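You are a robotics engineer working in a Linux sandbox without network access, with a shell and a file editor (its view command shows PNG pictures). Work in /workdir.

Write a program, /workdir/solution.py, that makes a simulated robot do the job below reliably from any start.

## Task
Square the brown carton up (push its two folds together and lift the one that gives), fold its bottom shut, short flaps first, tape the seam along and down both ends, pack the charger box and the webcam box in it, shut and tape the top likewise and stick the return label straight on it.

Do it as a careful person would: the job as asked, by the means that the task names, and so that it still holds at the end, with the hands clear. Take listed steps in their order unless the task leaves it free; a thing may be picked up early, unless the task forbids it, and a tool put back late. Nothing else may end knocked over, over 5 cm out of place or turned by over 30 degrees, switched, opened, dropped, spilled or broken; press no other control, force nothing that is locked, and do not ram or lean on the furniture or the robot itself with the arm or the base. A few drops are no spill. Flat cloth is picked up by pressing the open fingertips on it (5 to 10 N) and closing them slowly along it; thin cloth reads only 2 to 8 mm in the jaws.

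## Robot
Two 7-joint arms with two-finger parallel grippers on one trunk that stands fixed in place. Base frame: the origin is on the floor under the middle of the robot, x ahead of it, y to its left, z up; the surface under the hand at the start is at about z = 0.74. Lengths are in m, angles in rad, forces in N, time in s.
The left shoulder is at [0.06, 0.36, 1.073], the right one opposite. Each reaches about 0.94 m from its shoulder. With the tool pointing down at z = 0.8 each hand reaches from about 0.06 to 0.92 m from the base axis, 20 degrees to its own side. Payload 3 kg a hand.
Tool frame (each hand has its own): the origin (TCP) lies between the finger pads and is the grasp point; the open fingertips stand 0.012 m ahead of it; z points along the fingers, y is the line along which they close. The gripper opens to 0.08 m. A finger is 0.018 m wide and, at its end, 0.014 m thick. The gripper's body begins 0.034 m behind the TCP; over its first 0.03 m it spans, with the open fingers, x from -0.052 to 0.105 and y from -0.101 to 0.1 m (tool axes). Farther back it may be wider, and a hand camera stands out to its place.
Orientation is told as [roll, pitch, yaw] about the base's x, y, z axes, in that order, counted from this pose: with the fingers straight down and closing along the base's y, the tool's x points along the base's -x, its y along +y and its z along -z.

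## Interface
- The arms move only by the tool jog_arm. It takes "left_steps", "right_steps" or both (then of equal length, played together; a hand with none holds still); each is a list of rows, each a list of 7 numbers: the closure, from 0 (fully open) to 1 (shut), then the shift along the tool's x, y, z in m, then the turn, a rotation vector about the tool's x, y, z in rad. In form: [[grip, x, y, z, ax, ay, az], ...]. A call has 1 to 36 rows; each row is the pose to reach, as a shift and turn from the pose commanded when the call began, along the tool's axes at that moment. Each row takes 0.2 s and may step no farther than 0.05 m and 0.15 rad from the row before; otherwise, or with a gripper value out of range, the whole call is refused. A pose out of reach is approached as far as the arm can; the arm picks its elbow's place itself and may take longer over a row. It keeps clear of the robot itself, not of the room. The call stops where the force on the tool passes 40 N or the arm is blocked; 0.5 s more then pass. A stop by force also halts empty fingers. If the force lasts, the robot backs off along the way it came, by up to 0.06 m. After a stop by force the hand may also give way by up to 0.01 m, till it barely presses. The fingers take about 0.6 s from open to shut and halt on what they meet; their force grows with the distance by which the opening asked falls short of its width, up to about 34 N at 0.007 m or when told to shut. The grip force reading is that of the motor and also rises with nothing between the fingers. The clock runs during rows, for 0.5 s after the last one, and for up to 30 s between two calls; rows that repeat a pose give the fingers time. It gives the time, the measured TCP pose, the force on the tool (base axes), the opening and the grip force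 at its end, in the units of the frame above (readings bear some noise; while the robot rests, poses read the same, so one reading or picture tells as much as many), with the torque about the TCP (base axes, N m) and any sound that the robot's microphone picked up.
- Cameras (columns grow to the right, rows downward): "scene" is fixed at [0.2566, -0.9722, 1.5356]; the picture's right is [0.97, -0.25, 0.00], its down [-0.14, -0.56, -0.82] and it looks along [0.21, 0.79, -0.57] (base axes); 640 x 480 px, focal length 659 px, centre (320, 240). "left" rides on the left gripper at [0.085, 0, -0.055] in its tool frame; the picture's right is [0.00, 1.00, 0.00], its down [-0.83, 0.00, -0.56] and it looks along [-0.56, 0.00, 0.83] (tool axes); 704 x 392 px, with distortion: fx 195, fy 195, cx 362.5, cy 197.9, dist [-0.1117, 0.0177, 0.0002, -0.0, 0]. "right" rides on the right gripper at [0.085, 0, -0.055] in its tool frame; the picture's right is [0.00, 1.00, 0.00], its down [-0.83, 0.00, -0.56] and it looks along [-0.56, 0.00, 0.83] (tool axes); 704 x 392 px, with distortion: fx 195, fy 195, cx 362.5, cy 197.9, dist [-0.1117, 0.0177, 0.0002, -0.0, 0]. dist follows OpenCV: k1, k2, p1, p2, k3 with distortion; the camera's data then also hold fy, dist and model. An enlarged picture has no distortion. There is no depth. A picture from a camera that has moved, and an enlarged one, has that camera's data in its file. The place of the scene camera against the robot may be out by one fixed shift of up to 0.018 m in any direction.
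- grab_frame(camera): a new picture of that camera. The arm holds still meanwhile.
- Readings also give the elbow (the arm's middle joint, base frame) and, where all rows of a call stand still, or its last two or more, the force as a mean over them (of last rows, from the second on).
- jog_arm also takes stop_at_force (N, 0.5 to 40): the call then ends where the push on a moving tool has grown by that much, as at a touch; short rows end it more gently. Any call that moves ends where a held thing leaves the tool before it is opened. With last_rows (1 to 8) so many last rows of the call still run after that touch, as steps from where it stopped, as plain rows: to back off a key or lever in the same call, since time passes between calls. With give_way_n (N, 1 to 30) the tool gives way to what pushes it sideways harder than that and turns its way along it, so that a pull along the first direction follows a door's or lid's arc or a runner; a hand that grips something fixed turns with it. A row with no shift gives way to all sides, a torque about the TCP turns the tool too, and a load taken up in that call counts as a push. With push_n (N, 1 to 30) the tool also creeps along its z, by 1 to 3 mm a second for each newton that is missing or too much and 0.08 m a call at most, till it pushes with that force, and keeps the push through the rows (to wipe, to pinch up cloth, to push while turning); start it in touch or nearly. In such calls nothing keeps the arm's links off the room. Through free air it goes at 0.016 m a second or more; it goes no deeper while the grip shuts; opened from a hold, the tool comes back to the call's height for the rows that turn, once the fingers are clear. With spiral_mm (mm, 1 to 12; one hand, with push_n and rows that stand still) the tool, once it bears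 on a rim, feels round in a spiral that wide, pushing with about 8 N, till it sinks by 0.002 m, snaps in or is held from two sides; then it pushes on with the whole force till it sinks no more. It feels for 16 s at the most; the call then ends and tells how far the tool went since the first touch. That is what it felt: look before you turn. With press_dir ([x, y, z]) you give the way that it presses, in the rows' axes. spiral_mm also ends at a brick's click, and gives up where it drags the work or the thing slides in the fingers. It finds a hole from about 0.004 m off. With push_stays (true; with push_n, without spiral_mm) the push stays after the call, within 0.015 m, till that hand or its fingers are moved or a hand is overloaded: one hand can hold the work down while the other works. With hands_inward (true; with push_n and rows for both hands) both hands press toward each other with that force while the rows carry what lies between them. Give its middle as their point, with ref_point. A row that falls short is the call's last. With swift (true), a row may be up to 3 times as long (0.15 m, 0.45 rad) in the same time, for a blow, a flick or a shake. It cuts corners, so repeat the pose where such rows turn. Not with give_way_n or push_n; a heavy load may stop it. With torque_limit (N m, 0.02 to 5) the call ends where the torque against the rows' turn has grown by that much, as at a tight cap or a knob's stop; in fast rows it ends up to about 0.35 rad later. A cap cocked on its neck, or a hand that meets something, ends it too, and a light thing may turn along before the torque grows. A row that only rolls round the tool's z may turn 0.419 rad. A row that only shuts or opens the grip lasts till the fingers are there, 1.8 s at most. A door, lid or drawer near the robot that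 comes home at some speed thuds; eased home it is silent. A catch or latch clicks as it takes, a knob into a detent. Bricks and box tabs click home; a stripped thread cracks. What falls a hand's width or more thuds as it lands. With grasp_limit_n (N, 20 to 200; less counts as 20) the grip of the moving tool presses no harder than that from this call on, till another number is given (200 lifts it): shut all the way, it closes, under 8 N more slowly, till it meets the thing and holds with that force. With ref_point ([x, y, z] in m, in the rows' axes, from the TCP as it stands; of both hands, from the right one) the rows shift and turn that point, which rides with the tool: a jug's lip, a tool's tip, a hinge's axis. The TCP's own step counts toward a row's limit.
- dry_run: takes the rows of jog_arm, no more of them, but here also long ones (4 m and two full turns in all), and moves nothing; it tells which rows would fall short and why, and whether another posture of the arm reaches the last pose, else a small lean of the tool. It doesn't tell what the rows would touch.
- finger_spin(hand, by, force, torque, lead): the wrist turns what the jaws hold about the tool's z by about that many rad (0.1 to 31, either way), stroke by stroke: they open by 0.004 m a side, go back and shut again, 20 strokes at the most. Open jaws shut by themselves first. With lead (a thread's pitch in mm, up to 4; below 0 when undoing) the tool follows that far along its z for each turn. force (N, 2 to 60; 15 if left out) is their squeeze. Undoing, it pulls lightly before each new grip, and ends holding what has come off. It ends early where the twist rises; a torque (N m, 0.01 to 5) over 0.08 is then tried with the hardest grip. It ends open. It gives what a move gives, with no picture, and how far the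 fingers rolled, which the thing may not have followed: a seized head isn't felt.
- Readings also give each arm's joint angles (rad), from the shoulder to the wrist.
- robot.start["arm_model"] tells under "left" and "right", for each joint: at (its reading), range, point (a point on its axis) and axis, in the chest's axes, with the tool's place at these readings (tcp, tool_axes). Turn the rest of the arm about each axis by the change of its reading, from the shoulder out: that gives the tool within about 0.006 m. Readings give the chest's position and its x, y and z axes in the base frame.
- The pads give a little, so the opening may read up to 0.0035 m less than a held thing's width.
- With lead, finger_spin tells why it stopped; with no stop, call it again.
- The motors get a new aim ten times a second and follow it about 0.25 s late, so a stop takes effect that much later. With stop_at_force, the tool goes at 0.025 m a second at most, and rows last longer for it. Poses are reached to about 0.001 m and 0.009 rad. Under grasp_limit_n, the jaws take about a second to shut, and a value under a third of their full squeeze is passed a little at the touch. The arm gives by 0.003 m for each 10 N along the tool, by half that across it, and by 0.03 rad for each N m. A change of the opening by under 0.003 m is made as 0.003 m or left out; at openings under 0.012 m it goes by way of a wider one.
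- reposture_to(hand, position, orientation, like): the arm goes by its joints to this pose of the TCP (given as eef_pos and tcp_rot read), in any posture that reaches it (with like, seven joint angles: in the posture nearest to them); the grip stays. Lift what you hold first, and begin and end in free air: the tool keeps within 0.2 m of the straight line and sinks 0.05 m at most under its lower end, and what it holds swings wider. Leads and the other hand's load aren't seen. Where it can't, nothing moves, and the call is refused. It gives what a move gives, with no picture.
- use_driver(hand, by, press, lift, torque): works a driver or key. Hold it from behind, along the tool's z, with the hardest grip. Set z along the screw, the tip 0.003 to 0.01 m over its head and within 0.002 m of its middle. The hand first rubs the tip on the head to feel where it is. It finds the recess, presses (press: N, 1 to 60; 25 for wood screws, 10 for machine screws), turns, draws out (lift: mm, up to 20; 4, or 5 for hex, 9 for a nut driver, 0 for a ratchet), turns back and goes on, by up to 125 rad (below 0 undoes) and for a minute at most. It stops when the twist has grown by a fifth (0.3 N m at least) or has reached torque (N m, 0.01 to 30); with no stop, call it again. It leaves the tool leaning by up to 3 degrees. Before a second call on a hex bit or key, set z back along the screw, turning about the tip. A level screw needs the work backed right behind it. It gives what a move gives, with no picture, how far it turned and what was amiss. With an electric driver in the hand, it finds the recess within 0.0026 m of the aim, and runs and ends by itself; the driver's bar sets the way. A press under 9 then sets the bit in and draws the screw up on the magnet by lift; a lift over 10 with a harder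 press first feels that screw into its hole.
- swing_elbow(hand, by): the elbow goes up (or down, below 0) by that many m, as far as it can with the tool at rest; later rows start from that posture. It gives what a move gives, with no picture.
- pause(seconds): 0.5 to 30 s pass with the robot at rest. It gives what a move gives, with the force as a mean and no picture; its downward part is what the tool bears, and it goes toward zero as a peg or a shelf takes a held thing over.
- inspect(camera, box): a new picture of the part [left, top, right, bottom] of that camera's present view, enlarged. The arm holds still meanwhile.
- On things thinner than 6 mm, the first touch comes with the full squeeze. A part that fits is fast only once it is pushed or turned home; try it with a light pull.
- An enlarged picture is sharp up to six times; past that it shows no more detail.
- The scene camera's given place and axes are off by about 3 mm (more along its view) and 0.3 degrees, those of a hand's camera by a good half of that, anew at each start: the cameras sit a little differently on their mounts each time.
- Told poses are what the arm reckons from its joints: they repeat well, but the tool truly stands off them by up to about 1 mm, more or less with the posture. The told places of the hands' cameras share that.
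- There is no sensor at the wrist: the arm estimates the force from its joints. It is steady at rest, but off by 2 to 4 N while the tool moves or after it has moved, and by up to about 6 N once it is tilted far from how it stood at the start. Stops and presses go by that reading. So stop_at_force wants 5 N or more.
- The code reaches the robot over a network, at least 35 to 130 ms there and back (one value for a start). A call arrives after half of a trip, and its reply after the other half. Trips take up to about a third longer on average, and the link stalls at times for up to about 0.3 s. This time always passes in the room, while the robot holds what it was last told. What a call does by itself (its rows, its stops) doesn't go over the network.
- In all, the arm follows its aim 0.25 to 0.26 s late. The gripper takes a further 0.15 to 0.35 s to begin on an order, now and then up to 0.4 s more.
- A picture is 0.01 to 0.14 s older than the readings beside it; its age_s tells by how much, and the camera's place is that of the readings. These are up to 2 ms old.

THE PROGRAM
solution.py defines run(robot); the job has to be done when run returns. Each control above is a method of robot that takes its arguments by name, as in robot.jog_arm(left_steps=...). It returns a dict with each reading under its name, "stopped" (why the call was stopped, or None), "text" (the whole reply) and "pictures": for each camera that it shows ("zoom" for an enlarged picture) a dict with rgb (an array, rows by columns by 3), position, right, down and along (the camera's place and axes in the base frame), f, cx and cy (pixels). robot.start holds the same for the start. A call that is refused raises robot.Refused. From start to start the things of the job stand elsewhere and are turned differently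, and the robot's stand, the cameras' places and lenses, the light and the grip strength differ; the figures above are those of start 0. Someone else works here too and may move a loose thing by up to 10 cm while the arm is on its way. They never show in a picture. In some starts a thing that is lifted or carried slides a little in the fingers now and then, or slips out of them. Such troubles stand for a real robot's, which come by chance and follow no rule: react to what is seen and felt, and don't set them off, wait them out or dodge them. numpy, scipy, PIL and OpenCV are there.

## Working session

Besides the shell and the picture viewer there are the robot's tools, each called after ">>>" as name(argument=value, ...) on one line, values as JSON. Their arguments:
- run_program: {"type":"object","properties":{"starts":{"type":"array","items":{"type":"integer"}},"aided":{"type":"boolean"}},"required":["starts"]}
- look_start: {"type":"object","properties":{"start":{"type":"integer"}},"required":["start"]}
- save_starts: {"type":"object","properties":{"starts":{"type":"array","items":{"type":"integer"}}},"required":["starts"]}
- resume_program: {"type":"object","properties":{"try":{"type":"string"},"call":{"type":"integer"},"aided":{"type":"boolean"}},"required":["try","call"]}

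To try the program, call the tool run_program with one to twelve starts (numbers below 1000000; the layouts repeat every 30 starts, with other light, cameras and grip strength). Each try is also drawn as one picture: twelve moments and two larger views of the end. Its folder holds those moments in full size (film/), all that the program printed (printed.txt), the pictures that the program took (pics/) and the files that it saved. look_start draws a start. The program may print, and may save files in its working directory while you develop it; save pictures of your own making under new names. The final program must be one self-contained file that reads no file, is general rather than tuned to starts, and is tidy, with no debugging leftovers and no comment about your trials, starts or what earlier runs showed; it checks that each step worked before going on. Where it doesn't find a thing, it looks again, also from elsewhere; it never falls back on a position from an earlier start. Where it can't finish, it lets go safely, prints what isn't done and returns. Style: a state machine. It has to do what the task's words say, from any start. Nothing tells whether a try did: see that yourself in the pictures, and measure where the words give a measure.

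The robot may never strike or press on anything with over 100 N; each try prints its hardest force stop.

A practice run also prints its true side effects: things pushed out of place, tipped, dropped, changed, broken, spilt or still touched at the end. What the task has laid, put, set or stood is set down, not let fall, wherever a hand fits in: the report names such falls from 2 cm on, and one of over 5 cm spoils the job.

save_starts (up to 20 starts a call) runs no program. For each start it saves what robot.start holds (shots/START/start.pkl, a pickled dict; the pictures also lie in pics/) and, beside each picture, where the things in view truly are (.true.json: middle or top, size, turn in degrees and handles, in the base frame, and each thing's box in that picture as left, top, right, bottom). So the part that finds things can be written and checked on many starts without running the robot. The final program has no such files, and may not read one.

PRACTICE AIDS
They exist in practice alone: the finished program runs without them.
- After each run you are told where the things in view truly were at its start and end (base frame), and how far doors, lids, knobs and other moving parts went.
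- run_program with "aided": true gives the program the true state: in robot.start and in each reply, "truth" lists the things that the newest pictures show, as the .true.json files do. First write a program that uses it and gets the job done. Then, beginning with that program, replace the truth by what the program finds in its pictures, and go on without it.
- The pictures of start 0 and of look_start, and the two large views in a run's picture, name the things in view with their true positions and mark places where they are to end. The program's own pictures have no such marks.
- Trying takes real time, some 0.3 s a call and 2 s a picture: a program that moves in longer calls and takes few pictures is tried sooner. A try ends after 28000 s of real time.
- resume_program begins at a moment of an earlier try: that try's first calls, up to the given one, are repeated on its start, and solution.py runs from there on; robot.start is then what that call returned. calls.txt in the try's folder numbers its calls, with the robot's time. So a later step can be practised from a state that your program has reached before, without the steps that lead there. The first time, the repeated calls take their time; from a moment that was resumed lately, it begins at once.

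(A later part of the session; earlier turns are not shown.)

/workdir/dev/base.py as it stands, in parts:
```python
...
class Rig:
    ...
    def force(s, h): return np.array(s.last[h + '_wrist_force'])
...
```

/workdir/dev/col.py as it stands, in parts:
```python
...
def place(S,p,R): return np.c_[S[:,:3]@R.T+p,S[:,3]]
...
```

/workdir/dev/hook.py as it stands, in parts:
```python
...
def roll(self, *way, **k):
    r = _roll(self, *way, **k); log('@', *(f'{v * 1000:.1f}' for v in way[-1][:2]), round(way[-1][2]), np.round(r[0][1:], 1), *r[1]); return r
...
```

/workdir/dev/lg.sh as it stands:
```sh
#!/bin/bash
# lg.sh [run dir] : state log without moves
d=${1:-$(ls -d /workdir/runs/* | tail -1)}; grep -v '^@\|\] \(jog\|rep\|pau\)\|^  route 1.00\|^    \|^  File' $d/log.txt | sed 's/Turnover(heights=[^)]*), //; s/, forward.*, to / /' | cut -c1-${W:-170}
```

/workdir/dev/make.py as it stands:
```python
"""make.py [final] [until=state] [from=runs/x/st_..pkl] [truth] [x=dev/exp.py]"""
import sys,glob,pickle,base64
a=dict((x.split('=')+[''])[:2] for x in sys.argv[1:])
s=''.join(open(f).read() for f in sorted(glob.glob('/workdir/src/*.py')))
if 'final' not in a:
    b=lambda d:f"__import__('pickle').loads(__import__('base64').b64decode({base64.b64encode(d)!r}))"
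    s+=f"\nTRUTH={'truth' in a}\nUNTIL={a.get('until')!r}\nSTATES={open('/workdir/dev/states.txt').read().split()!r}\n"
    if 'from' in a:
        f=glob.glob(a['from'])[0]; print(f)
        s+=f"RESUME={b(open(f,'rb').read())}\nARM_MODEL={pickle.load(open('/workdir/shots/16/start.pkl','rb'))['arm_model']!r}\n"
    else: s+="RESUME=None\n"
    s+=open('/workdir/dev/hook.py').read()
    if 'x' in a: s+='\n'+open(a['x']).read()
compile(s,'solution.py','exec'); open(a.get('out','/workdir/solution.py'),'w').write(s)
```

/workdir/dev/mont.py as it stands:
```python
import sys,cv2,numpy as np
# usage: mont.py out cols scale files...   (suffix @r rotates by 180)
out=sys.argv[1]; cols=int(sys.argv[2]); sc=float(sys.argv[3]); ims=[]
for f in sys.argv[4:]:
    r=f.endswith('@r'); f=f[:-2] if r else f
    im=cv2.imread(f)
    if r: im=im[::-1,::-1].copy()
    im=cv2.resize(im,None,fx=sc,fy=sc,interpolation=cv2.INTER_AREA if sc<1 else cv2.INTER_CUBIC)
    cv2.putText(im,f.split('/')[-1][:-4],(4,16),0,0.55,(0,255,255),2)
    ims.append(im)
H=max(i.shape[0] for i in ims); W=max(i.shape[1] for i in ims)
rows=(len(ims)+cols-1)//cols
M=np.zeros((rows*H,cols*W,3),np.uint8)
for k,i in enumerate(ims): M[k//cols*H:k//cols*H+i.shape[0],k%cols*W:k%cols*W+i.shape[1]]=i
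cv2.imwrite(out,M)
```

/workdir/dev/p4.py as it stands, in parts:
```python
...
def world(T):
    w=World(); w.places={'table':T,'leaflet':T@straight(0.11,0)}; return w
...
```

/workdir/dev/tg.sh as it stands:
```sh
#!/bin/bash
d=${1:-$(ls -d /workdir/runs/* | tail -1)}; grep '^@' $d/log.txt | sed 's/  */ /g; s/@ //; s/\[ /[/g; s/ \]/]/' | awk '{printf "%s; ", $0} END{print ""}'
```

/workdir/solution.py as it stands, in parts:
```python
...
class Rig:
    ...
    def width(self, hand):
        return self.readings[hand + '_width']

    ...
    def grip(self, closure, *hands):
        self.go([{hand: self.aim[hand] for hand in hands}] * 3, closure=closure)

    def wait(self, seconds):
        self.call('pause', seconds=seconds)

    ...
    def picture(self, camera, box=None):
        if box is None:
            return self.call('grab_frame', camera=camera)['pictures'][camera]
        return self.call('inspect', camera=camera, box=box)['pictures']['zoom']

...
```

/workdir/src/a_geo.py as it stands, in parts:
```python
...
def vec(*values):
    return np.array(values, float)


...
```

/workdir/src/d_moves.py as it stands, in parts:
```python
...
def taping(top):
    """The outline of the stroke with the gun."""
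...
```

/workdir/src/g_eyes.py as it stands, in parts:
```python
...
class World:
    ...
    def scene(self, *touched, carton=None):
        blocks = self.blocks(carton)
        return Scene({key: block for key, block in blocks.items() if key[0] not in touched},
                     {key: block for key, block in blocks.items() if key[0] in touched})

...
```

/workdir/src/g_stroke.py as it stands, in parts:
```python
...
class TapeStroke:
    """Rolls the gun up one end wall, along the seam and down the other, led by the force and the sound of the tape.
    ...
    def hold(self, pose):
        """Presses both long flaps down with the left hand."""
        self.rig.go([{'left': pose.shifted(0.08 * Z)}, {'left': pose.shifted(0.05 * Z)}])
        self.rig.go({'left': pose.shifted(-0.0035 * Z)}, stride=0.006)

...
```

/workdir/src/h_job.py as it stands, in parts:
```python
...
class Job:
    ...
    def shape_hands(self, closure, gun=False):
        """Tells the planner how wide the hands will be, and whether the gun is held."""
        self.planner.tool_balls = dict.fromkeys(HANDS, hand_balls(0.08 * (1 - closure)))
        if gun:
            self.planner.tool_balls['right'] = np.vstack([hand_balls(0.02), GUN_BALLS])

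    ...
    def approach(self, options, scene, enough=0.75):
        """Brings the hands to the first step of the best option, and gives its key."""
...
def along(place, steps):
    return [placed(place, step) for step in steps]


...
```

>>> run_program(starts=[0,7,17,23], aided=true)

```text
start 0: the program ran to its end; ended at 700 s after 398 calls; force stops 0; side effects: none; picture: runs/048_start0/film.png
truly, at the start (base frame, m): brown carton middle [0.497, -0.039, 0.742], turned -69.0 degrees; charger box middle [0.45, 0.172, 0.758], turned 96.0 degrees; brown carton inside top [0.455, -0.055, 0.818], turned -69.0 degrees; webcam box middle [0.603, 0.149, 0.76], turned 50.0 degrees; return label middle [0.718, 0.171, 0.815], turned -94.0 degrees; brown carton back wall middle [0.551, -0.179, 0.751], turned to 178.0 degrees (shut 90.0, open 0.0); brown carton back top flap middle [0.634, -0.146, 0.751], turned to 0.0 degrees (shut 90.0, open 0.0); brown carton right wall middle [0.564, -0.212, 0.744], turned to 2.0 degrees (shut 90.0, open 0.0); brown carton back bottom flap middle [0.469, -0.211, 0.751], turned to 0.0 degrees (shut 90.0, open 0.0); brown carton right top flap middle [0.643, -0.18, 0.744], turned to -0.0 degrees (shut 90.0, open 0.0); carton leaflet middle [0.809, -0.13, 0.882], turned -90.0 degrees; brown carton right bottom flap middle [0.485, -0.242, 0.744], turned to -0.0 degrees (shut 90.0, open 0.0); label feeder middle [0.744, 0.169, 0.777], turned -94.0 degrees; brown carton left top flap middle [0.563, 0.025, 0.748], turned to 0.0 degrees (shut 90.0, open 0.0); brown carton left wall middle [0.484, -0.007, 0.748], turned to 2.0 degrees (shut 90.0, open 0.0); brown carton front top flap middle [0.579, -0.007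, 0.742], turned to 0.0 degrees (shut 90.0, open 0.0)
truly, at the end (base frame, m): brown carton middle [0.525, -0.212, 0.792], turned -117.0 degrees; charger box middle [0.455, -0.184, 0.762], turned 153.0 degrees; brown carton inside top [0.457, -0.178, 0.748], turned -117.0 degrees; webcam box middle [0.603, 0.149, 0.76], turned 50.0 degrees; return label middle [0.718, 0.171, 0.815], turned -94.0 degrees; brown carton right top flap middle [0.405, -0.28, 0.877], turned to 0.1 degrees (shut 90.0, open 0.0); brown carton left top flap middle [0.505, -0.08, 0.877], turned to 0.0 degrees (shut 90.0, open 0.0); brown carton front top flap middle [0.552, -0.225, 0.867], turned to -50.6 degrees (shut 90.0, open 0.0); brown carton back top flap middle [0.359, -0.136, 0.867], turned to -51.0 degrees (shut 90.0, open 0.0); brown carton right wall middle [0.405, -0.28, 0.792], turned to 87.5 degrees (shut 90.0, open 0.0); brown carton left wall middle [0.505, -0.08, 0.792], turned to 87.5 degrees (shut 90.0, open 0.0)
truly, parts that move: brown carton back wall turns from 90 (shut) to 0 (open) degrees: 178 at the start, 45.1 to 178 on the way, 92.5 at the end; brown carton back top flap turns from 90 (shut) to 0 (open) degrees: 0 at the start, -88.3 to 1.4 on the way, -51 at the end; brown carton right wall turns from 90 (shut) to 0 (open) degrees: 2 at the start, 2 to 134.9 on the way, 87.5 at the end; brown carton back bottom flap turns from 90 (shut) to 0 (open) degrees: 0 at the start, -2.1 to 90.4 on the way, 90 at the end; brown carton right top flap turns from 90 (shut) to 0 (open) degrees: -0 at the start, -0 to 0.2 on the way, 0.1 at the end; brown carton right bottom flap turns from 90 (shut) to 0 (open) degrees: -0 at the start, -0 to 158.2 on the way, 93.2 at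 the end; brown carton left top flap turns from 90 (shut) to 0 (open) degrees: 0 at the start, 0 to 0.4 on the way, 0 at the end; brown carton left wall turns from 90 (shut) to 0 (open) degrees: 2 at the start, 2 to 134.9 on the way, 87.5 at the end
327 not seen webcam box 0.4
347 not seen webcam box 0.41
367 not seen webcam box 0.41
387 not seen webcam box 0.41
397 pack EXC Trouble('the webcam box does not stay where it was seen')
end 397 pack 527s

start 7: the program ran to its end; ended at 758 s after 401 calls; force stops 0; side effects: return carton back top is still touched; return carton front top is still touched; tape gun is still touched; picture: runs/048_start7/film.png
truly, at the start (base frame, m): brown carton middle [0.487, -0.026, 0.742], turned -85.0 degrees; charger box middle [0.439, 0.179, 0.758], turned -161.0 degrees; brown carton inside top [0.443, -0.03, 0.818], turned -85.0 degrees; webcam box middle [0.62, 0.21, 0.76], turned -49.0 degrees; return label middle [0.761, 0.224, 0.815], turned -83.0 degrees; brown carton back top flap middle [0.589, -0.167, 0.751], turned to 0.0 degrees (shut 90.0, open 0.0); brown carton back wall middle [0.501, -0.175, 0.751], turned to 178.0 degrees (shut 90.0, open 0.0); red tape gun middle [0.542, -0.355, 0.769], turned -8.0 degrees; label feeder middle [0.787, 0.227, 0.777], turned -83.0 degrees; carton leaflet middle [0.808, -0.081, 0.882], turned -91.0 degrees; brown carton back bottom flap middle [0.413, -0.183, 0.751], turned to 0.0 degrees (shut 90.0, open 0.0); brown carton front top flap middle [0.575, -0.017, 0.742], turned to 0.0 degrees (shut 90.0, open 0.0); brown carton left top flap middle [0.568, 0.017, 0.748], turned to 0.0 degrees (shut 90.0, open 0.0); brown carton left wall middle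 [0.484, 0.009, 0.748], turned to 2.0 degrees (shut 90.0, open 0.0); brown carton front bottom flap middle [0.399, -0.034, 0.742], turned to 0.0 degrees (shut 90.0, open 0.0); brown carton left bottom flap middle [0.399, 0.001, 0.748], turned to 0.0 degrees (shut 90.0, open 0.0)
truly, at the end (base frame, m): return label middle [0.761, 0.224, 0.815], turned -83.0 degrees; brown carton front top flap middle [0.488, -0.138, 0.845], turned to 86.8 degrees (shut 90.0, open 0.0); brown carton back top flap middle [0.415, -0.112, 0.843], turned to 90.3 degrees (shut 90.0, open 0.0); brown carton right top flap middle [0.419, -0.191, 0.838], turned to 92.4 degrees (shut 90.0, open 0.0); red tape gun middle [0.527, 0.047, 0.933], turned -161.0 degrees; brown carton left top flap middle [0.484, -0.059, 0.839], turned to 90.3 degrees (shut 90.0, open 0.0); brown carton back wall middle [0.381, -0.096, 0.792], turned to 92.5 degrees (shut 90.0, open 0.0); brown carton right wall middle [0.405, -0.226, 0.792], turned to 87.5 degrees (shut 90.0, open 0.0); brown carton left wall middle [0.498, -0.023, 0.792], turned to 87.5 degrees (shut 90.0, open 0.0); carton leaflet middle [0.808, -0.081, 0.882], turned -91.0 degrees; label feeder middle [0.787, 0.227, 0.777], turned -83.0 degrees
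truly, parts that move: brown carton back top flap turns from 90 (shut) to 0 (open) degrees: 0 at the start, -88.5 to 90.3 on the way, 90.3 at the end; brown carton back wall turns from 90 (shut) to 0 (open) degrees: 178 at the start, 46.1 to 178 on the way, 92.5 at the end; brown carton back bottom flap turns from 90 (shut) to 0 (open) degrees: 0 at the start, -1.8 to 90.4 on the way, 90 at the end; brown carton front top flap turns from 90 (shut) to 0 (open) degrees: 0 at the start, -87.8 to 90.3 on the way, 86.8 at the end; brown carton left top flap turns from 90 (shut) to 0 (open) degrees: 0 at the start, -0.6 to 148.5 on the way, 90.3 at the end; brown carton left wall turns from 90 (shut) to 0 (open) degrees: 2 at the start, 2 to 133.9 on the way, 87.5 at the end; brown carton front bottom flap turns from 90 (shut) to 0 (open) degrees: 0 at the start, -1.4 to 90.3 on the way, 90.1 at the end; brown carton left bottom flap turns from 90 (shut) to 0 (open) degrees: 0 at the start, -0.3 to 147.6 on the way, 89.7 at the end
401 tape EXC Trouble('the roller does not meet the carton')
end 401 tape 562s

start 17: the program ran to its end; ended at 28 s after 32 calls; force stops 0; side effects: none; picture: runs/048_start17/film.png
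truly, at the start (base frame, m): brown carton middle [0.385, -0.066, 0.742], turned -89.0 degrees; charger box middle [0.392, 0.166, 0.758], turned -79.0 degrees; brown carton inside top [0.341, -0.067, 0.818], turned -89.0 degrees; webcam box middle [0.482, 0.139, 0.76], turned 79.0 degrees; return label middle [0.624, 0.162, 0.815], turned -78.0 degrees; label feeder middle [0.649, 0.168, 0.777], turned -78.0 degrees; carton leaflet middle [0.71, -0.134, 0.882], turned -91.0 degrees; brown carton back top flap middle [0.477, -0.214, 0.751], turned to 0.0 degrees (shut 90.0, open 0.0); brown carton right top flap middle [0.474, -0.249, 0.744], turned to -0.0 degrees (shut 90.0, open 0.0); brown carton back wall middle [0.388, -0.216, 0.751], turned to 178.0 degrees (shut 90.0, open 0.0); brown carton front top flap middle [0.474, -0.064, 0.742], turned to 0.0 degrees (shut 90.0, open 0.0); brown carton right wall middle [0.389, -0.251, 0.744], turned to 2.0 degrees (shut 90.0, open 0.0); brown carton left top flap middle [0.47, -0.029, 0.748], turned to 0.0 degrees (shut 90.0, open 0.0); red tape gun middle [0.43, -0.41, 0.769], turned 4.0 degrees; brown carton left wall middle [0.385, -0.031, 0.748], turned to 2.0 degrees (shut 90.0, open 0.0); brown carton back bottom flap middle [0.3, -0.217, 0.751], turned to 0.0 degrees (shut 90.0, open 0.0)
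truly, at the end (base frame, m): charger box middle [0.392, 0.166, 0.758], turned -79.0 degrees; brown carton inside top [0.341, -0.067, 0.818], turned -89.0 degrees; webcam box middle [0.482, 0.139, 0.76], turned 79.0 degrees; return label middle [0.624, 0.162, 0.815], turned -78.0 degrees
truly, parts that move: brown carton back top flap turns from 90 (shut) to 0 (open) degrees: 0 at the start, 0 to 0 on the way, 0 at the end; brown carton right top flap turns from 90 (shut) to 0 (open) degrees: -0 at the start, -0 to -0 on the way, -0 at the end; brown carton back wall turns from 90 (shut) to 0 (open) degrees: 178 at the start, 178 to 178 on the way, 178 at the end; brown carton front top flap turns from 90 (shut) to 0 (open) degrees: 0 at the start, 0 to 0 on the way, 0 at the end; brown carton right wall turns from 90 (shut) to 0 (open) degrees: 2 at the start, 2 to 2 on the way, 2 at the end; brown carton left top flap turns from 90 (shut) to 0 (open) degrees: 0 at the start, 0 to 0 on the way, 0 at the end; brown carton left wall turns from 90 (shut) to 0 (open) degrees: 2 at the start, 2 to 2 on the way, 2 at the end; brown carton back bottom flap turns from 90 (shut) to 0 (open) degrees: 0 at the start, 0 to 0 on the way, 0 at the end
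8 not seen tape gun 0.25
16 not seen tape gun 0.25
24 not seen tape gun 0.0
32 not seen tape gun 0.26
32 survey EXC Trouble('the tape gun was not found')
end 32 survey 33s

start 23: the program ran to its end; ended at 1014 s after 527 calls; force stops 0; side effects: none; picture: runs/048_start23/film.png
truly, at the start (base frame, m): brown carton middle [0.633, -0.055, 0.742], turned -135.0 degrees; charger box middle [0.73, 0.165, 0.758], turned -140.0 degrees; brown carton inside top [0.601, -0.024, 0.818], turned -135.0 degrees; webcam box middle [0.804, 0.096, 0.76], turned 131.0 degrees; return label middle [0.849, -0.008, 0.815], turned -140.0 degrees; brown carton back top flap middle [0.589, -0.224, 0.751], turned to 0.0 degrees (shut 90.0, open 0.0); brown carton back wall middle [0.526, -0.161, 0.751], turned to 178.0 degrees (shut 90.0, open 0.0); red tape gun middle [0.409, -0.362, 0.769], turned -39.0 degrees; brown carton back bottom flap middle [0.464, -0.098, 0.751], turned to 0.0 degrees (shut 90.0, open 0.0); brown carton left bottom flap middle [0.598, 0.03, 0.748], turned to 0.0 degrees (shut 90.0, open 0.0); brown carton front bottom flap middle [0.57, 0.008, 0.742], turned to 0.0 degrees (shut 90.0, open 0.0); brown carton front top flap middle [0.695, -0.118, 0.742], turned to 0.0 degrees (shut 90.0, open 0.0); carton leaflet middle [0.798, -0.346, 0.882], turned -135.0 degrees; brown carton left top flap middle [0.717, -0.091, 0.748], turned to 0.0 degrees (shut 90.0, open 0.0); brown carton left wall middle [0.658, -0.03, 0.748], turned to 2.0 degrees (shut 90.0, open 0.0)
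truly, at the end (base frame, m): brown carton middle [0.558, -0.16, 0.792], turned -136.0 degrees; return label middle [0.524, -0.129, 0.845], turned 133.0 degrees; brown carton front top flap middle [0.532, -0.133, 0.843], turned to 90.3 degrees (shut 90.0, open 0.0); brown carton left top flap middle [0.557, -0.057, 0.839], turned to 90.0 degrees (shut 90.0, open 0.0); brown carton back top flap middle [0.474, -0.081, 0.843], turned to 90.1 degrees (shut 90.0, open 0.0); brown carton right top flap middle [0.449, -0.157, 0.838], turned to 92.4 degrees (shut 90.0, open 0.0); brown carton left wall middle [0.584, -0.029, 0.792], turned to 87.6 degrees (shut 90.0, open 0.0); brown carton back wall middle [0.448, -0.053, 0.792], turned to 92.4 degrees (shut 90.0, open 0.0); brown carton right wall middle [0.422, -0.184, 0.792], turned to 87.6 degrees (shut 90.0, open 0.0); label feeder middle [0.866, -0.028, 0.777], turned -140.0 degrees; red tape gun middle [0.411, -0.362, 0.769], turned -37.0 degrees; carton leaflet middle [0.798, -0.346, 0.882], turned -135.0 degrees
truly, parts that move: brown carton back top flap turns from 90 (shut) to 0 (open) degrees: 0 at the start, -88.4 to 90.3 on the way, 90.1 at the end; brown carton back wall turns from 90 (shut) to 0 (open) degrees: 178 at the start, 45 to 178 on the way, 92.4 at the end; brown carton back bottom flap turns from 90 (shut) to 0 (open) degrees: 0 at the start, -2 to 90.5 on the way, 90 at the end; brown carton left bottom flap turns from 90 (shut) to 0 (open) degrees: 0 at the start, -0.1 to 146 on the way, 89.7 at the end; brown carton front bottom flap turns from 90 (shut) to 0 (open) degrees: 0 at the start, -1.5 to 90.3 on the way, 90.1 at the end; brown carton front top flap turns from 90 (shut) to 0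 (open) degrees: 0 at the start, -88.2 to 90.3 on the way, 90.3 at the end; brown carton left top flap turns from 90 (shut) to 0 (open) degrees: 0 at the start, -0.1 to 146.3 on the way, 90 at the end; brown carton left wall turns from 90 (shut) to 0 (open) degrees: 2 at the start, 2 to 135 on the way, 87.6 at the end
end 527 stick_label 821s
```

View /workdir/runs/048_start23/film.png

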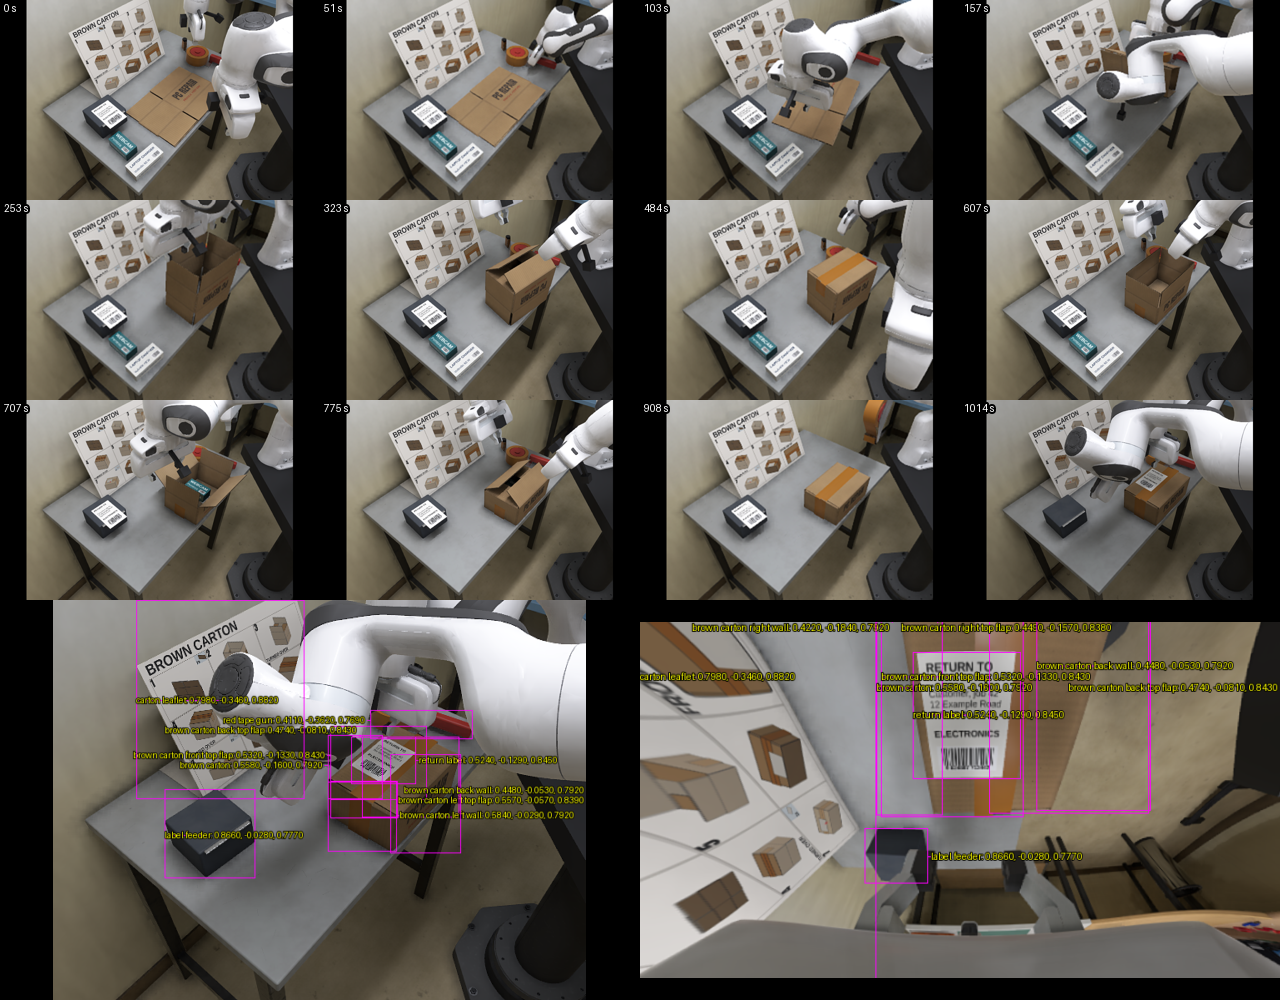

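```bash
cd /workdir; ls runs/048_start17 runs/048_start0 | tr '\n' ' ' | cut -c1-1500; python dev/mont.py tmp/m.png 1 1.0 runs/048_start17/spy_008_tap.jpg runs/048_start0/spy_327_web.jpg; W=130 dev/lg.sh runs/048_start0 | tail -32 | grep -v truth
```

```text
runs/048_start0: calls.txt film film.png log.txt look_007.pkl look_018.pkl look_031.pkl look_060.pkl look_081.pkl look_097.pkl look_118.pkl look_125.pkl look_139.pkl look_156.pkl look_225.pkl look_250.pkl look_275.pkl look_293.pkl look_310.pkl look_327.pkl look_336.pkl look_347.pkl look_356.pkl look_367.pkl look_376.pkl look_387.pkl look_396.pkl pics printed.txt solution.py spy_019_car.jpg spy_032_car.jpg spy_061_car.jpg spy_082_car.jpg spy_098_car.jpg spy_119_car.jpg spy_126_car.jpg spy_139_tap.jpg spy_156_car.jpg spy_226_car.jpg spy_251_car.jpg spy_276_car.jpg spy_294_car.jpg spy_310_cha.jpg spy_327_web.jpg spy_337_web.jpg spy_347_web.jpg spy_357_web.jpg spy_367_web.jpg spy_377_web.jpg spy_387_web.jpg spy_397_web.jpg st_000_survey.pkl st_008_make_room.pkl st_023_square.pkl st_048_stand_up.pkl st_071_carry.pkl st_087_fold_short.pkl st_103_fold_long.pkl st_126_take_gun.pkl st_144_tape.pkl st_198_put_gun_back.pkl st_211_turn_over.pkl st_262_carry.pkl st_281_spread.pkl st_298_pack.pkl st_319_pack.pkl  runs/048_start17: calls.txt film film.png log.txt look_007.pkl look_015.pkl look_023.pkl look_031.pkl pics printed.txt solution.py spy_008_tap.jpg spy_016_tap.jpg spy_032_tap.jpg st_000_survey.pkl 
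[298] == pack t=577.5
  plan (0, -1) 0.71 left ('carton', 0)
  [310] spy charger box True m=0.92 [0.448 0.173] 95.5 ex=[] moved [5. 1.] 0.7
[319] == pack t=614.7
  plan (0, -1) 0.85 left ('label', 1)
  [327] spy webcam box False m=0.40 [0.603 0.152] 48.4 ex=[] moved [3. 3.] -2.9
  plan lookout 0.98 right joint limit
  [337] spy webcam box True m=0.80 [0.603 0.146] 49.8 ex=[] moved [-1. -1.] -1.5
  plan (0, -1) 0.84 left ('label', 1)
  [347] spy webcam box False m=0.41 [0.601 0.152] 47.5 ex=[] moved [3. 5.] -2.4
  plan lookout 0.98 right joint limit
  [357] spy webcam box True m=0.79 [0.603 0.146] 50.4 ex=[] moved [1. 0.] 0.6
  plan (0, -1) 0.84 left ('label', 1)
  [367] spy webcam box False m=0.41 [0.602 0.152] 47.4 ex=[] moved [3. 5.] -3.0
  plan lookout 0.98 right joint limit
  [377] spy webcam box True m=0.80 [0.603 0.147] 50.2 ex=[] moved [0. 0.] -0.2
  plan (0, -1) 0.84 left ('label', 1)
  [387] spy webcam box False m=0.41 [0.602 0.152] 47.8 ex=[] moved [3. 4.] -2.4
  plan lookout 0.98 right joint limit
  [397] spy webcam box True m=0.80 [0.602 0.146] 50.1 ex=[] moved [-1.  0.] -0.1
Traceback (most recent call last):
<run_path>.Trouble: the webcam box does not stay where it was seen
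```

View /workdir/tmp/m.png

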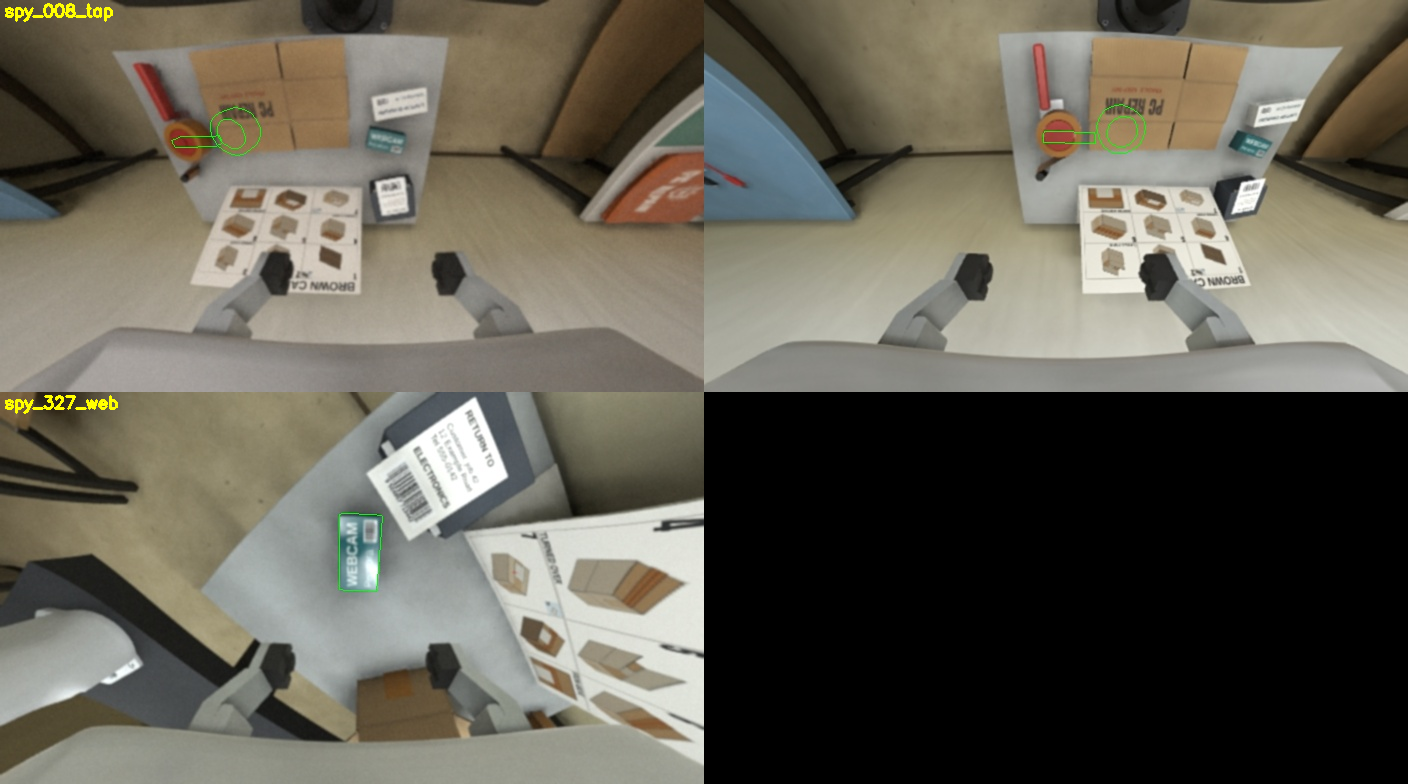

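```bash
cd /workdir; W=150 dev/lg.sh runs/048_start7 | tail -16; dev/tg.sh runs/048_start7; echo; dev/tg.sh runs/048_start23; echo; dev/tg.sh runs/048_start0
```

```text
  plan left 0.79 left ('carton', 0)
  [344] truth mid [ 0.45  -0.123  0.792] front ([0.521, -0.153, 0.792], -115.0, 90) bbf=90 btf=-51 bw=92 ftf=-51 lbf=90 ltf=90 lw=88 rbf=92 rtf=92 rw=
  [345] spy carton True m=0.84 [ 0.452 -0.124] -24.9 ex=[-53. -51.  88.  88.] moved [0. 1.] -0.8
  [351] truth mid [ 0.452 -0.124  0.792] front ([0.523, -0.154, 0.792], -115.0, 90) btf=53 bw=92 ftf=53 ltf=90 lw=88 rtf=92
  [352] spy carton True m=0.92 [ 0.454 -0.125] -24.8 ex=[55. 56. 87. 87.] moved [2. 0.] 0.1
[352] == take_gun t=686.4
  plan 0 0.90 right joint limit
  [366] truth mid [ 0.452 -0.124  0.792] front ([0.523, -0.154, 0.792], -115.0, 90) btf=53 bw=92 ftf=53 ltf=90 lw=88 rtf=92 rw=88
  [366] spy tape gun True m=0.78 [ 0.45  -0.399] -3.5 ex=[] moved [ 2. -2.] 2.1
[371] == tape t=716.6
  plan 0 0.49 other arm
  [383] truth mid [ 0.452 -0.124  0.792] front ([0.523, -0.154, 0.792], -115.0, 90) btf=53 bw=92 ftf=53 ltf=90 lw=88 rtf=92 rw=88
  [383] spy carton True m=1.00 [ 0.452 -0.132] -25.3 ex=[55. 56. 87. 87.] moved [ 1. -7.] -0.6
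Traceback (most recent call last):
<run_path>.Trouble: the roller does not meet the carton

138.0 -42.0 -10 [-0.7 -5.3]; 128.0 -42.0 -10 [1.2 -0.5]; 126.5 -42.0 -10 [1.4 0.]; 125.0 -42.0 -10 [0.8 0.6]; 123.5 -42.0 -10 [3.4 1.3]; 122.0 -42.0 -10 [4.1 0.9]; 120.5 -42.0 -10 [4.2 0.7] rip; 100.0 21.0 -10 [1.8 0.7] rip rip; 100.0 18.0 -10 [0.2 1.2]; 100.0 17.0 -10 [0.4 1.9]; 100.0 16.0 -10 [0.6 3.2]; 100.0 15.0 -10 [0.8 3.4]; 100.0 14.0 -10 [0.8 3.3]; 100.0 13.0 -10 [-0. 4.2]; 100.0 12.0 -10 [0.3 6.4] rip; 82.0 12.0 -10 [3.1 7.8] rip; 63.5 12.0 -10 [1.3 6.3] rip; 45.0 12.1 -4 [3.4 7.5] rip; 26.5 12.2 2 [1.1 9.] rip; 8.0 12.4 8 [1.3 8.6] rip; -10.5 12.2 14 [2.7 9.2] rip; -29.0 11.9 20 [2. 8.9] rip; -47.5 11.5 26 [1.8 7.] rip; -66.0 10.9 32 [1.1 6.5] rip; -84.5 10.3 38 [2.5 4.7] rip; -108.0 9.2 48 [1.3 3.9] rip; -134.0 -12.5 50 [0.3 -0.7]; -129.5 -12.5 50 [0.1 -2.3]; -128.0 -12.5 50 [0.2 -2.9]; -126.5 -12.5 50 [-0.1 -2.6]; -125.0 -12.5 50 [-1.9 -1.9]; -123.5 -12.5 50 [-2.4 -1.6]; -122.0 -12.5 50 [-3.2 -0.8]; -120.5 -12.5 50 [-2.7 -0.5] rip; -118.5 -41.5 50 [-1.4 1.2]; -118.5 -42.5 46 [-4. 1.6] rip snap; -160.0 -42.0 42 [0.9 -1.4]; -200.0 100.0 30 [2.8 -2.1]; 138.0 -42.0 -10 [-0.2 -6.8]; 128.0 -42.0 -10 [-0.8 -1.4]; 126.5 -42.0 -10 [-0.7 -1.5]; 125.0 -42.0 -10 [0.1 -0.3]; 123.5 -42.0 -10 [1.4 0.2]; 122.0 -42.0 -10 [2.6 0.9]; 120.5 -42.0 -10 [3.8 -0.1]; 119.0 -42.0 -10 [4.2 0.5]; 117.5 -42.0 -10 [4.8 0.3]; 116.0 -42.0 -10 [4.5 0.5]; 114.5 -42.0 -10 [4.7 0.4]; 113.0 -42.0 -10 [4.5 0.4]; 111.5 -42.0 -10 [4. 0.9]; 110.0 -42.0 -10 [4.1 0.4]; 108.5 -42.0 -10 [3.1 0.4]; 107.0 -42.0 -10 [3.2 1.1]; 

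138.0 -42.0 -10 [3.7 -4.9]; 128.0 -42.0 -10 [-1.3 0.9]; 126.5 -42.0 -10 [-0.8 0.9]; 125.0 -42.0 -10 [-1.9 -1.2]; 123.5 -42.0 -10 [0. -1.2]; 122.0 -42.0 -10 [-0. -0.4]; 120.5 -42.0 -10 [1.9 0.8]; 119.0 -42.0 -10 [5.1 -0.3]; 117.5 -42.0 -10 [3.5 -0.5] rip; 100.0 21.0 -10 [-0.3 0.2] rip rip; 100.0 18.0 -10 [-0.7 0.8]; 100.0 17.0 -10 [-1.1 -0.4]; 100.0 16.0 -10 [-1.4 0.1]; 100.0 15.0 -10 [-2.3 0.]; 100.0 14.0 -10 [-1.2 3.5]; 100.0 13.0 -10 [-0.8 3.9]; 100.0 12.0 -10 [-0.9 3.8]; 100.0 11.0 -10 [-0.6 4.3]; 100.0 10.0 -10 [-0.7 5.6] rip; 82.0 10.0 -10 [-0.3 3.3] rip; 63.5 10.0 -10 [0.2 4.5] rip; 45.0 10.1 -4 [-1.7 6.2] rip; 26.5 10.2 2 [-1.2 4.5] rip; 8.0 10.4 8 [1.4 5.6] rip; -10.5 10.2 14 [-1.5 5.] rip; -29.0 9.9 20 [-0.6 5.9] rip; -47.5 9.5 26 [0.1 6.5] rip; -66.0 8.9 32 [-0.5 5.2] rip; -84.5 8.3 38 [-0.7 5.3] rip; -108.0 7.2 48 [-1.4 6.] rip; -134.0 -14.5 50 [-0.8 0.2]; -129.5 -14.5 50 [-0.9 -2.4]; -128.0 -14.5 50 [-0.6 0.2]; -126.5 -14.5 50 [-1.5 -1.3]; -125.0 -14.5 50 [-3.9 -0.9]; -123.5 -14.5 50 [-4.6 -0.3]; -121.5 -43.5 50 [-4.3 1.1]; -121.5 -44.5 46 [-2.9 0.4]; -121.5 -44.5 44 [-5.1 0.5] snap; -160.0 -42.0 42 [-0.4 0.]; -200.0 100.0 30 [1. -0.6]; 138.0 -42.0 -10 [4.1 -4.8]; 128.0 -42.0 -10 [0.3 -2.]; 126.5 -42.0 -10 [0.5 -3.]; 125.0 -42.0 -10 [-0.6 -1.2]; 123.5 -42.0 -10 [1.3 -1.]; 122.0 -42.0 -10 [0.9 -1.7]; 120.5 -42.0 -10 [3.3 -2.5] rip; 100.0 21.0 -10 [-0.9 -1.2] rip rip; 100.0 18.0 -10 [-0.7 -0.4]; 100.0 17.0 -10 [-0.1 -0.5]; 100.0 16.0 -10 [-1.1 -1.6]; 100.0 15.0 -10 [-0.7 1.7]; 100.0 14.0 -10 [-1.6 1.8]; 100.0 13.0 -10 [-0.8 1.5]; 100.0 12.0 -10 [-0.9 2.1]; 100.0 11.0 -10 [-1. 1.9]; 100.0 10.0 -10 [-0.5 3.5] rip; 82.0 10.0 -10 [0.1 3.8] rip; 63.5 10.0 -10 [-0.8 3.4] rip; 45.0 10.1 -4 [0.1 1.6] rip; 26.5 10.2 2 [-0.5 5.3] rip; 8.0 10.4 8 [-1.3 3.9] rip; -10.5 10.2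 14 [-0.5 3.2] rip; -29.0 9.9 20 [0.2 3.] rip; -47.5 9.5 26 [-2.2 3.4] rip; -66.0 8.9 32 [-2.2 6.7] rip; -84.5 8.3 38 [-1.7 5.7] rip; -108.0 7.2 48 [-1.6 5.4] rip; -134.0 -14.5 50 [-1.9 0.4]; -129.5 -14.5 50 [2.2 -0.9]; -128.0 -14.5 50 [-0.2 -2.4]; -126.5 -14.5 50 [0.8 -1.1]; -125.0 -14.5 50 [-1. -2.1]; -123.5 -14.5 50 [-2.1 -1.8]; -122.0 -14.5 50 [-1.5 -3.2]; -120.5 -14.5 50 [-4.3 -1.6]; -119.0 -14.5 50 [-3.6 -2.7]; -117.5 -14.5 50 [-2.4 -0.4] rip; -115.5 -43.5 50 [-2.8 -0.3]; -115.5 -44.5 46 [-3.2 -1.9]; -115.5 -44.5 44 [-2. -1.] snap; -160.0 -42.0 42 [1.8 -1.]; -200.0 100.0 30 [0. -2.]; 

138.0 -42.0 -10 [0.8 0.3]; 128.0 -42.0 -10 [-0.9 -0.3]; 126.5 -42.0 -10 [-0.7 -0.8]; 125.0 -42.0 -10 [0.1 -1.9]; 123.5 -42.0 -10 [1.7 -1.2] rip; 100.0 21.0 -10 [0.4 -2.7] rip rip; 100.0 18.0 -10 [-0. -2.6]; 100.0 17.0 -10 [-0.4 -1.6]; 100.0 16.0 -10 [-0.1 -0.6]; 100.0 15.0 -10 [-0.3 0.6]; 100.0 14.0 -10 [-0.4 0.3]; 100.0 13.0 -10 [-0.6 0.9]; 100.0 12.0 -10 [-0.6 0.8]; 100.0 11.0 -10 [-0.3 4.] rip; 82.0 11.0 -10 [-1.2 7.7] rip; 63.5 11.0 -10 [-0.5 6.5] rip; 45.0 11.1 -4 [-0.3 7.] rip; 26.5 11.2 2 [-2. 6.5] rip; 8.0 11.4 8 [0.5 9.4] rip; -10.5 11.2 14 [0.8 6.6] rip; -29.0 10.9 20 [1.5 7.8] rip; -47.5 10.5 26 [-1.2 6.9] rip; -66.0 9.9 32 [1.9 6.5] rip; -84.5 9.3 38 [-0.5 8.8] rip; -108.0 8.2 48 [1. 5.9] rip; -134.0 -13.5 50 [-1.4 0.4]; -129.5 -13.5 50 [-0.2 0.4]; -128.0 -13.5 50 [-0.6 -0.7]; -126.5 -13.5 50 [-2.4 0.2]; -125.0 -13.5 50 [-3.5 0.4]; -123.5 -13.5 50 [-4.8 0.3] rip; -121.5 -42.5 50 [-4.5 0.6] rip rip; -121.5 -43.5 46 [-4.5 -0.1]; -121.5 -43.5 44 [-4.4 1.3] snap; -160.0 -42.0 42 [-0.5 -0.1]; -200.0 100.0 30 [1.7 -1.]; 
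```

```bash
cd /workdir; ls runs/048_start7/film; python dev/mont.py tmp/m.png 2 1.0 $(ls runs/048_start7/spy_*car.jpg | tail -1) $(ls runs/048_start7/film/* | tail -2)
```

```text
00_0s.png
01_38s.png
02_72s.png
03_133s.png
04_177s.png
05_251s.png
06_357s.png
07_486s.png
08_554s.png
09_619s.png
10_687s.png
11_758s.png
```

View /workdir/tmp/m.png

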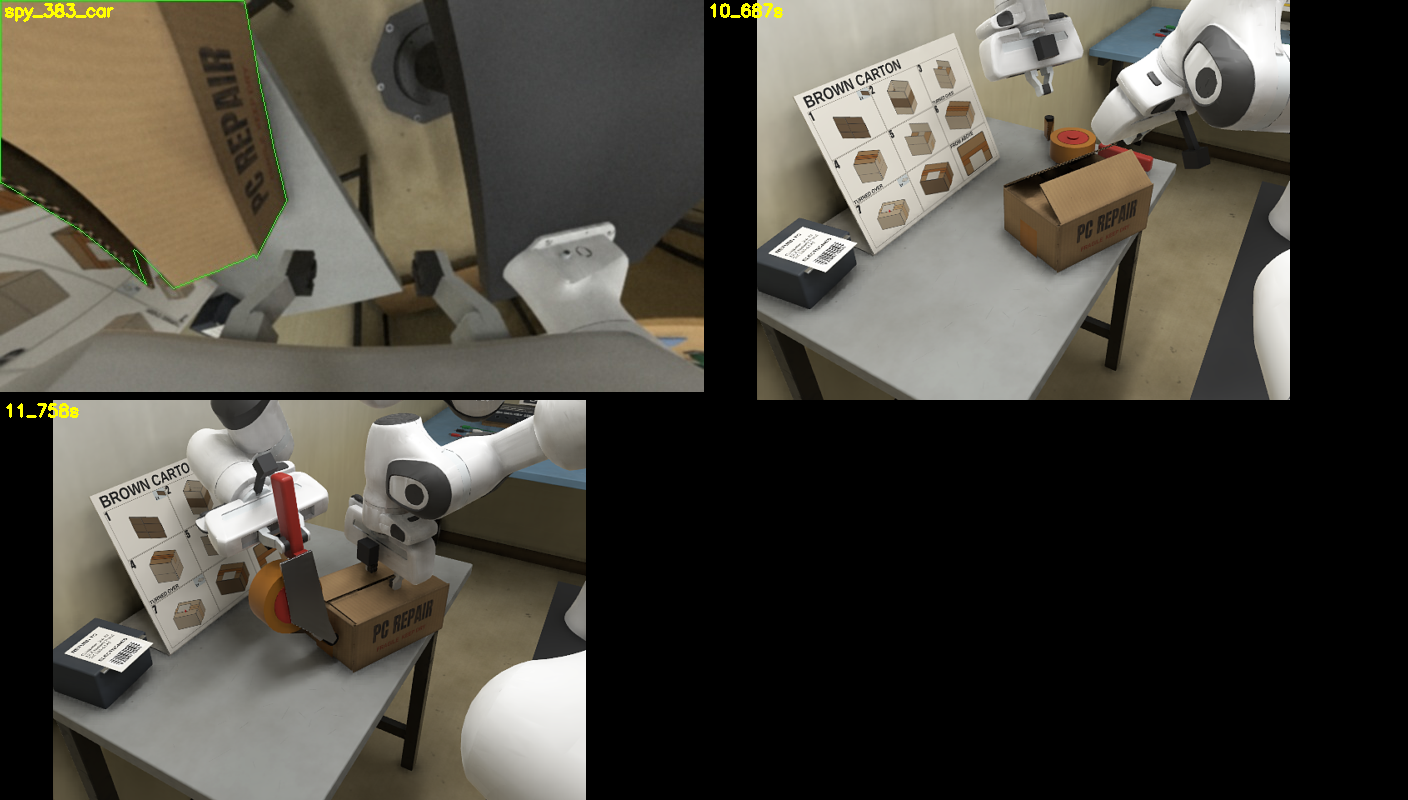

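```bash
cd /workdir; grep '^  \[\(36[7-9]\|37[01]\|38[3-9]\|39.\|40.\)\] jog' runs/048_start7/log.txt | cut -c1-120; echo; grep -n -A22 '== tape' runs/048_start7/log.txt | grep jog | head -0; awk '/== tape/{n++} n==1' runs/048_start7/log.txt | grep 'jog' | head -14 | cut -c1-120
```

```text
  [367] jog R FL[-2.8, 0.6, -0.1] FR[1.0, -0.8, -0.6] w 0.0 0.0561  
  [368] jog R FL[-3.6, 1.2, 0.8] FR[-1.3, -1.1, 1.6] w 0.0 0.0561  
  [369] jog R FL[-3.5, 1.1, 0.6] FR[-0.6, -2.4, 1.7] w 0.0 0.0221  
  [370] jog R FL[-1.3, 0.6, 0.9] FR[-1.8, -1.0, -5.9] w 0.0 0.0219  
  [371] jog R FL[-1.7, 1.9, 0.7] FR[0.3, 0.2, -2.3] w 0.0 0.0219  
  [384] jog L FL[-3.7, 0.4, 0.3] FR[2.6, -0.6, -5.8] w 0.0524 0.0219  
  [385] jog L FL[-2.1, 0.7, 11.1] FR[2.8, -0.8, -5.7] w 0.0515 0.0219  
  [386] jog R FL[-2.2, 0.8, 11.4] FR[2.2, -1.2, -6.8] w 0.0515 0.0219  
  [387] jog R FL[-2.5, 1.6, 11.6] FR[2.4, -2.2, -8.2] w 0.0515 0.0219  
  [388] jog R FL[-2.4, 0.9, 11.6] FR[2.6, -2.2, -8.3] w 0.0515 0.0219  
  [389] jog R FL[-2.4, 1.1, 11.6] FR[2.7, -1.3, -7.1] w 0.0515 0.0219  
  [390] jog R FL[-2.3, 1.1, 11.5] FR[3.3, -0.2, -6.6] w 0.0515 0.0219  
  [391] jog R FL[-2.5, 0.9, 11.6] FR[3.1, 1.2, -5.9] w 0.0515 0.0221  
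  [392] jog R FL[-2.4, 1.0, 11.6] FR[3.4, 2.4, -6.9] w 0.0515 0.0221  
  [393] jog R FL[-2.5, 0.8, 11.6] FR[3.5, 2.8, -6.3] w 0.0517 0.0221  
  [394] jog R FL[-2.3, 0.8, 11.6] FR[3.5, 3.5, -6.5] w 0.0517 0.0221  
  [395] jog R FL[-2.3, 0.7, 11.6] FR[3.1, 3.3, -6.3] w 0.0517 0.0221  
  [396] jog R FL[-2.5, 0.8, 11.6] FR[2.8, 3.7, -6.4] w 0.0517 0.0223  
  [397] jog R FL[-2.5, 0.8, 11.6] FR[3.0, 3.4, -6.4] w 0.0517 0.0223  
  [398] jog R FL[-2.6, 0.6, 11.6] FR[2.5, 3.1, -5.9] w 0.0517 0.0225  
  [399] jog R FL[-2.4, 0.8, 11.5] FR[2.4, 3.2, -6.4] w 0.0517 0.0228  
  [400] jog R FL[-2.4, 0.7, 11.6] FR[3.2, 1.7, -6.4] w 0.0517 0.023  
  [401] jog R FL[-2.4, 0.7, 11.6] FR[3.4, 1.8, -5.7] w 0.0517 0.023  

  [153] jog LR FL[-2.1, 0.9, 1.1] FR[3.0, -0.7, -6.8] w 0.0 0.0219  
  [154] jog L FL[-2.1, 0.9, 1.1] FR[3.0, -0.6, -6.9] w 0.0524 0.0219  
  [157] jog L FL[-0.8, 1.0, 0.0] FR[1.8, -0.5, -7.0] w 0.0524 0.0219  
  [158] jog L FL[1.6, 1.2, 10.6] FR[1.5, -0.8, -6.5] w 0.0515 0.0219  
  [159] jog R FL[1.3, 1.6, 10.8] FR[0.5, -1.5, -5.3] w 0.0515 0.0219  
  [160] jog R FL[1.3, 1.5, 10.7] FR[1.7, -1.0, -5.8] w 0.0515 0.0219  
  [161] jog R FL[1.2, 1.6, 10.8] FR[2.0, -1.0, -5.3] w 0.0515 0.0219  
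  [162] jog R FL[1.2, 1.5, 10.7] FR[1.1, -1.0, -4.7] w 0.0515 0.0219  
  [163] jog R FL[1.1, 1.6, 10.8] FR[2.6, 1.2, -4.0] w 0.0515 0.0219  
  [164] jog R FL[-0.3, 1.0, 12.3] FR[3.2, 1.6, -4.4] w 0.0515 0.0221  
  [165] jog R FL[-0.4, 1.0, 12.3] FR[3.3, 1.6, -4.6] w 0.0515 0.0221 rip 
  [166] jog R FL[-0.1, 1.0, 12.3] FR[2.1, -0.5, -4.6] w 0.0517 0.0221 rip, rip 
  [167] jog R FL[0.1, 0.9, 12.2] FR[1.0, -1.7, -4.1] w 0.0517 0.0221  
  [168] jog R FL[0.2, 0.6, 12.1] FR[1.2, -1.6, -3.4] w 0.0517 0.0221  
```

```bash
cd /workdir; grep -o 'grip_force[^,]*' runs/048_start7/calls.txt | head -3; head -c 600 runs/048_start7/calls.txt; cat > dev/x1.py <<'E'
def experiment(job):
    rig=job.rig; place=job.world.places['carton']; top=job.top
    job.shape_hands(0.35,gun=True); job.approach({0: along(place, taping(top))}, job.world.scene('carton')); rig.grip(0.35,'left')
    print('grip',rig.readings['right_grip_force'])
    st=TapeStroke(rig,place,top); st.hold(st.first_hold)
    for lean in (-10,0,10,20):
        s0=(0.138,-0.042,lean); st.roll((0.145,0,lean),s0,s0,s0,stride=0.02); o=f'{lean}:'
        rig.wait(0.6); f0=rig.force('right'); t0=vec(*rig.readings['right_wrist_torque'])
        for s in np.arange(0.126,0.108,-0.002):
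            _,snd=st.roll((s,-0.042,lean),(s,-0.042,lean))
            o+=f" {s*1000:.0f}:{((rig.force('right')-f0)@place.R)[1]:.1f}/{((vec(*rig.readings['right_wrist_torque'])-t0)@place.R)[0]:.2f}/{rig.width('right')*1000:.1f}{''.join(snd)}"
            if snd: break
        print(o); rig.picture('scene')
        if snd: break
        st.roll(s0)
E
python dev/make.py from='runs/048_start7/st_371_*.pkl' x=dev/x1.py
```

```text
1 1.4 s reposture_to
2 2.6 s reposture_to
3 4.1 s reposture_to
4 5.4 s reposture_to
5 6.3 s jog_arm
6 6.4 s grab_frame
7 6.6 s grab_frame
8 6.9 s grab_frame
9 25.3 s reposture_to
10 26.7 s reposture_to
11 28.0 s reposture_to
12 29.4 s reposture_to
13 30.9 s reposture_to
14 32.4 s reposture_to
15 33.8 s reposture_to
16 35.3 s reposture_to
17 36.2 s jog_arm
18 38.3 s jog_arm
19 38.4 s grab_frame
20 38.6 s grab_frame
21 38.9 s grab_frame
22 41.2 s jog_arm
23 42.9 s jog_arm
24 44.3 s jog_arm
25 46.0 s jog_arm
26 47.3 s reposture_to
27 48.4 s reposture_to
28 49.5 s reposture_to
29 50.9 s reposture_runs/048_start7/st_371_tape.pkl
```

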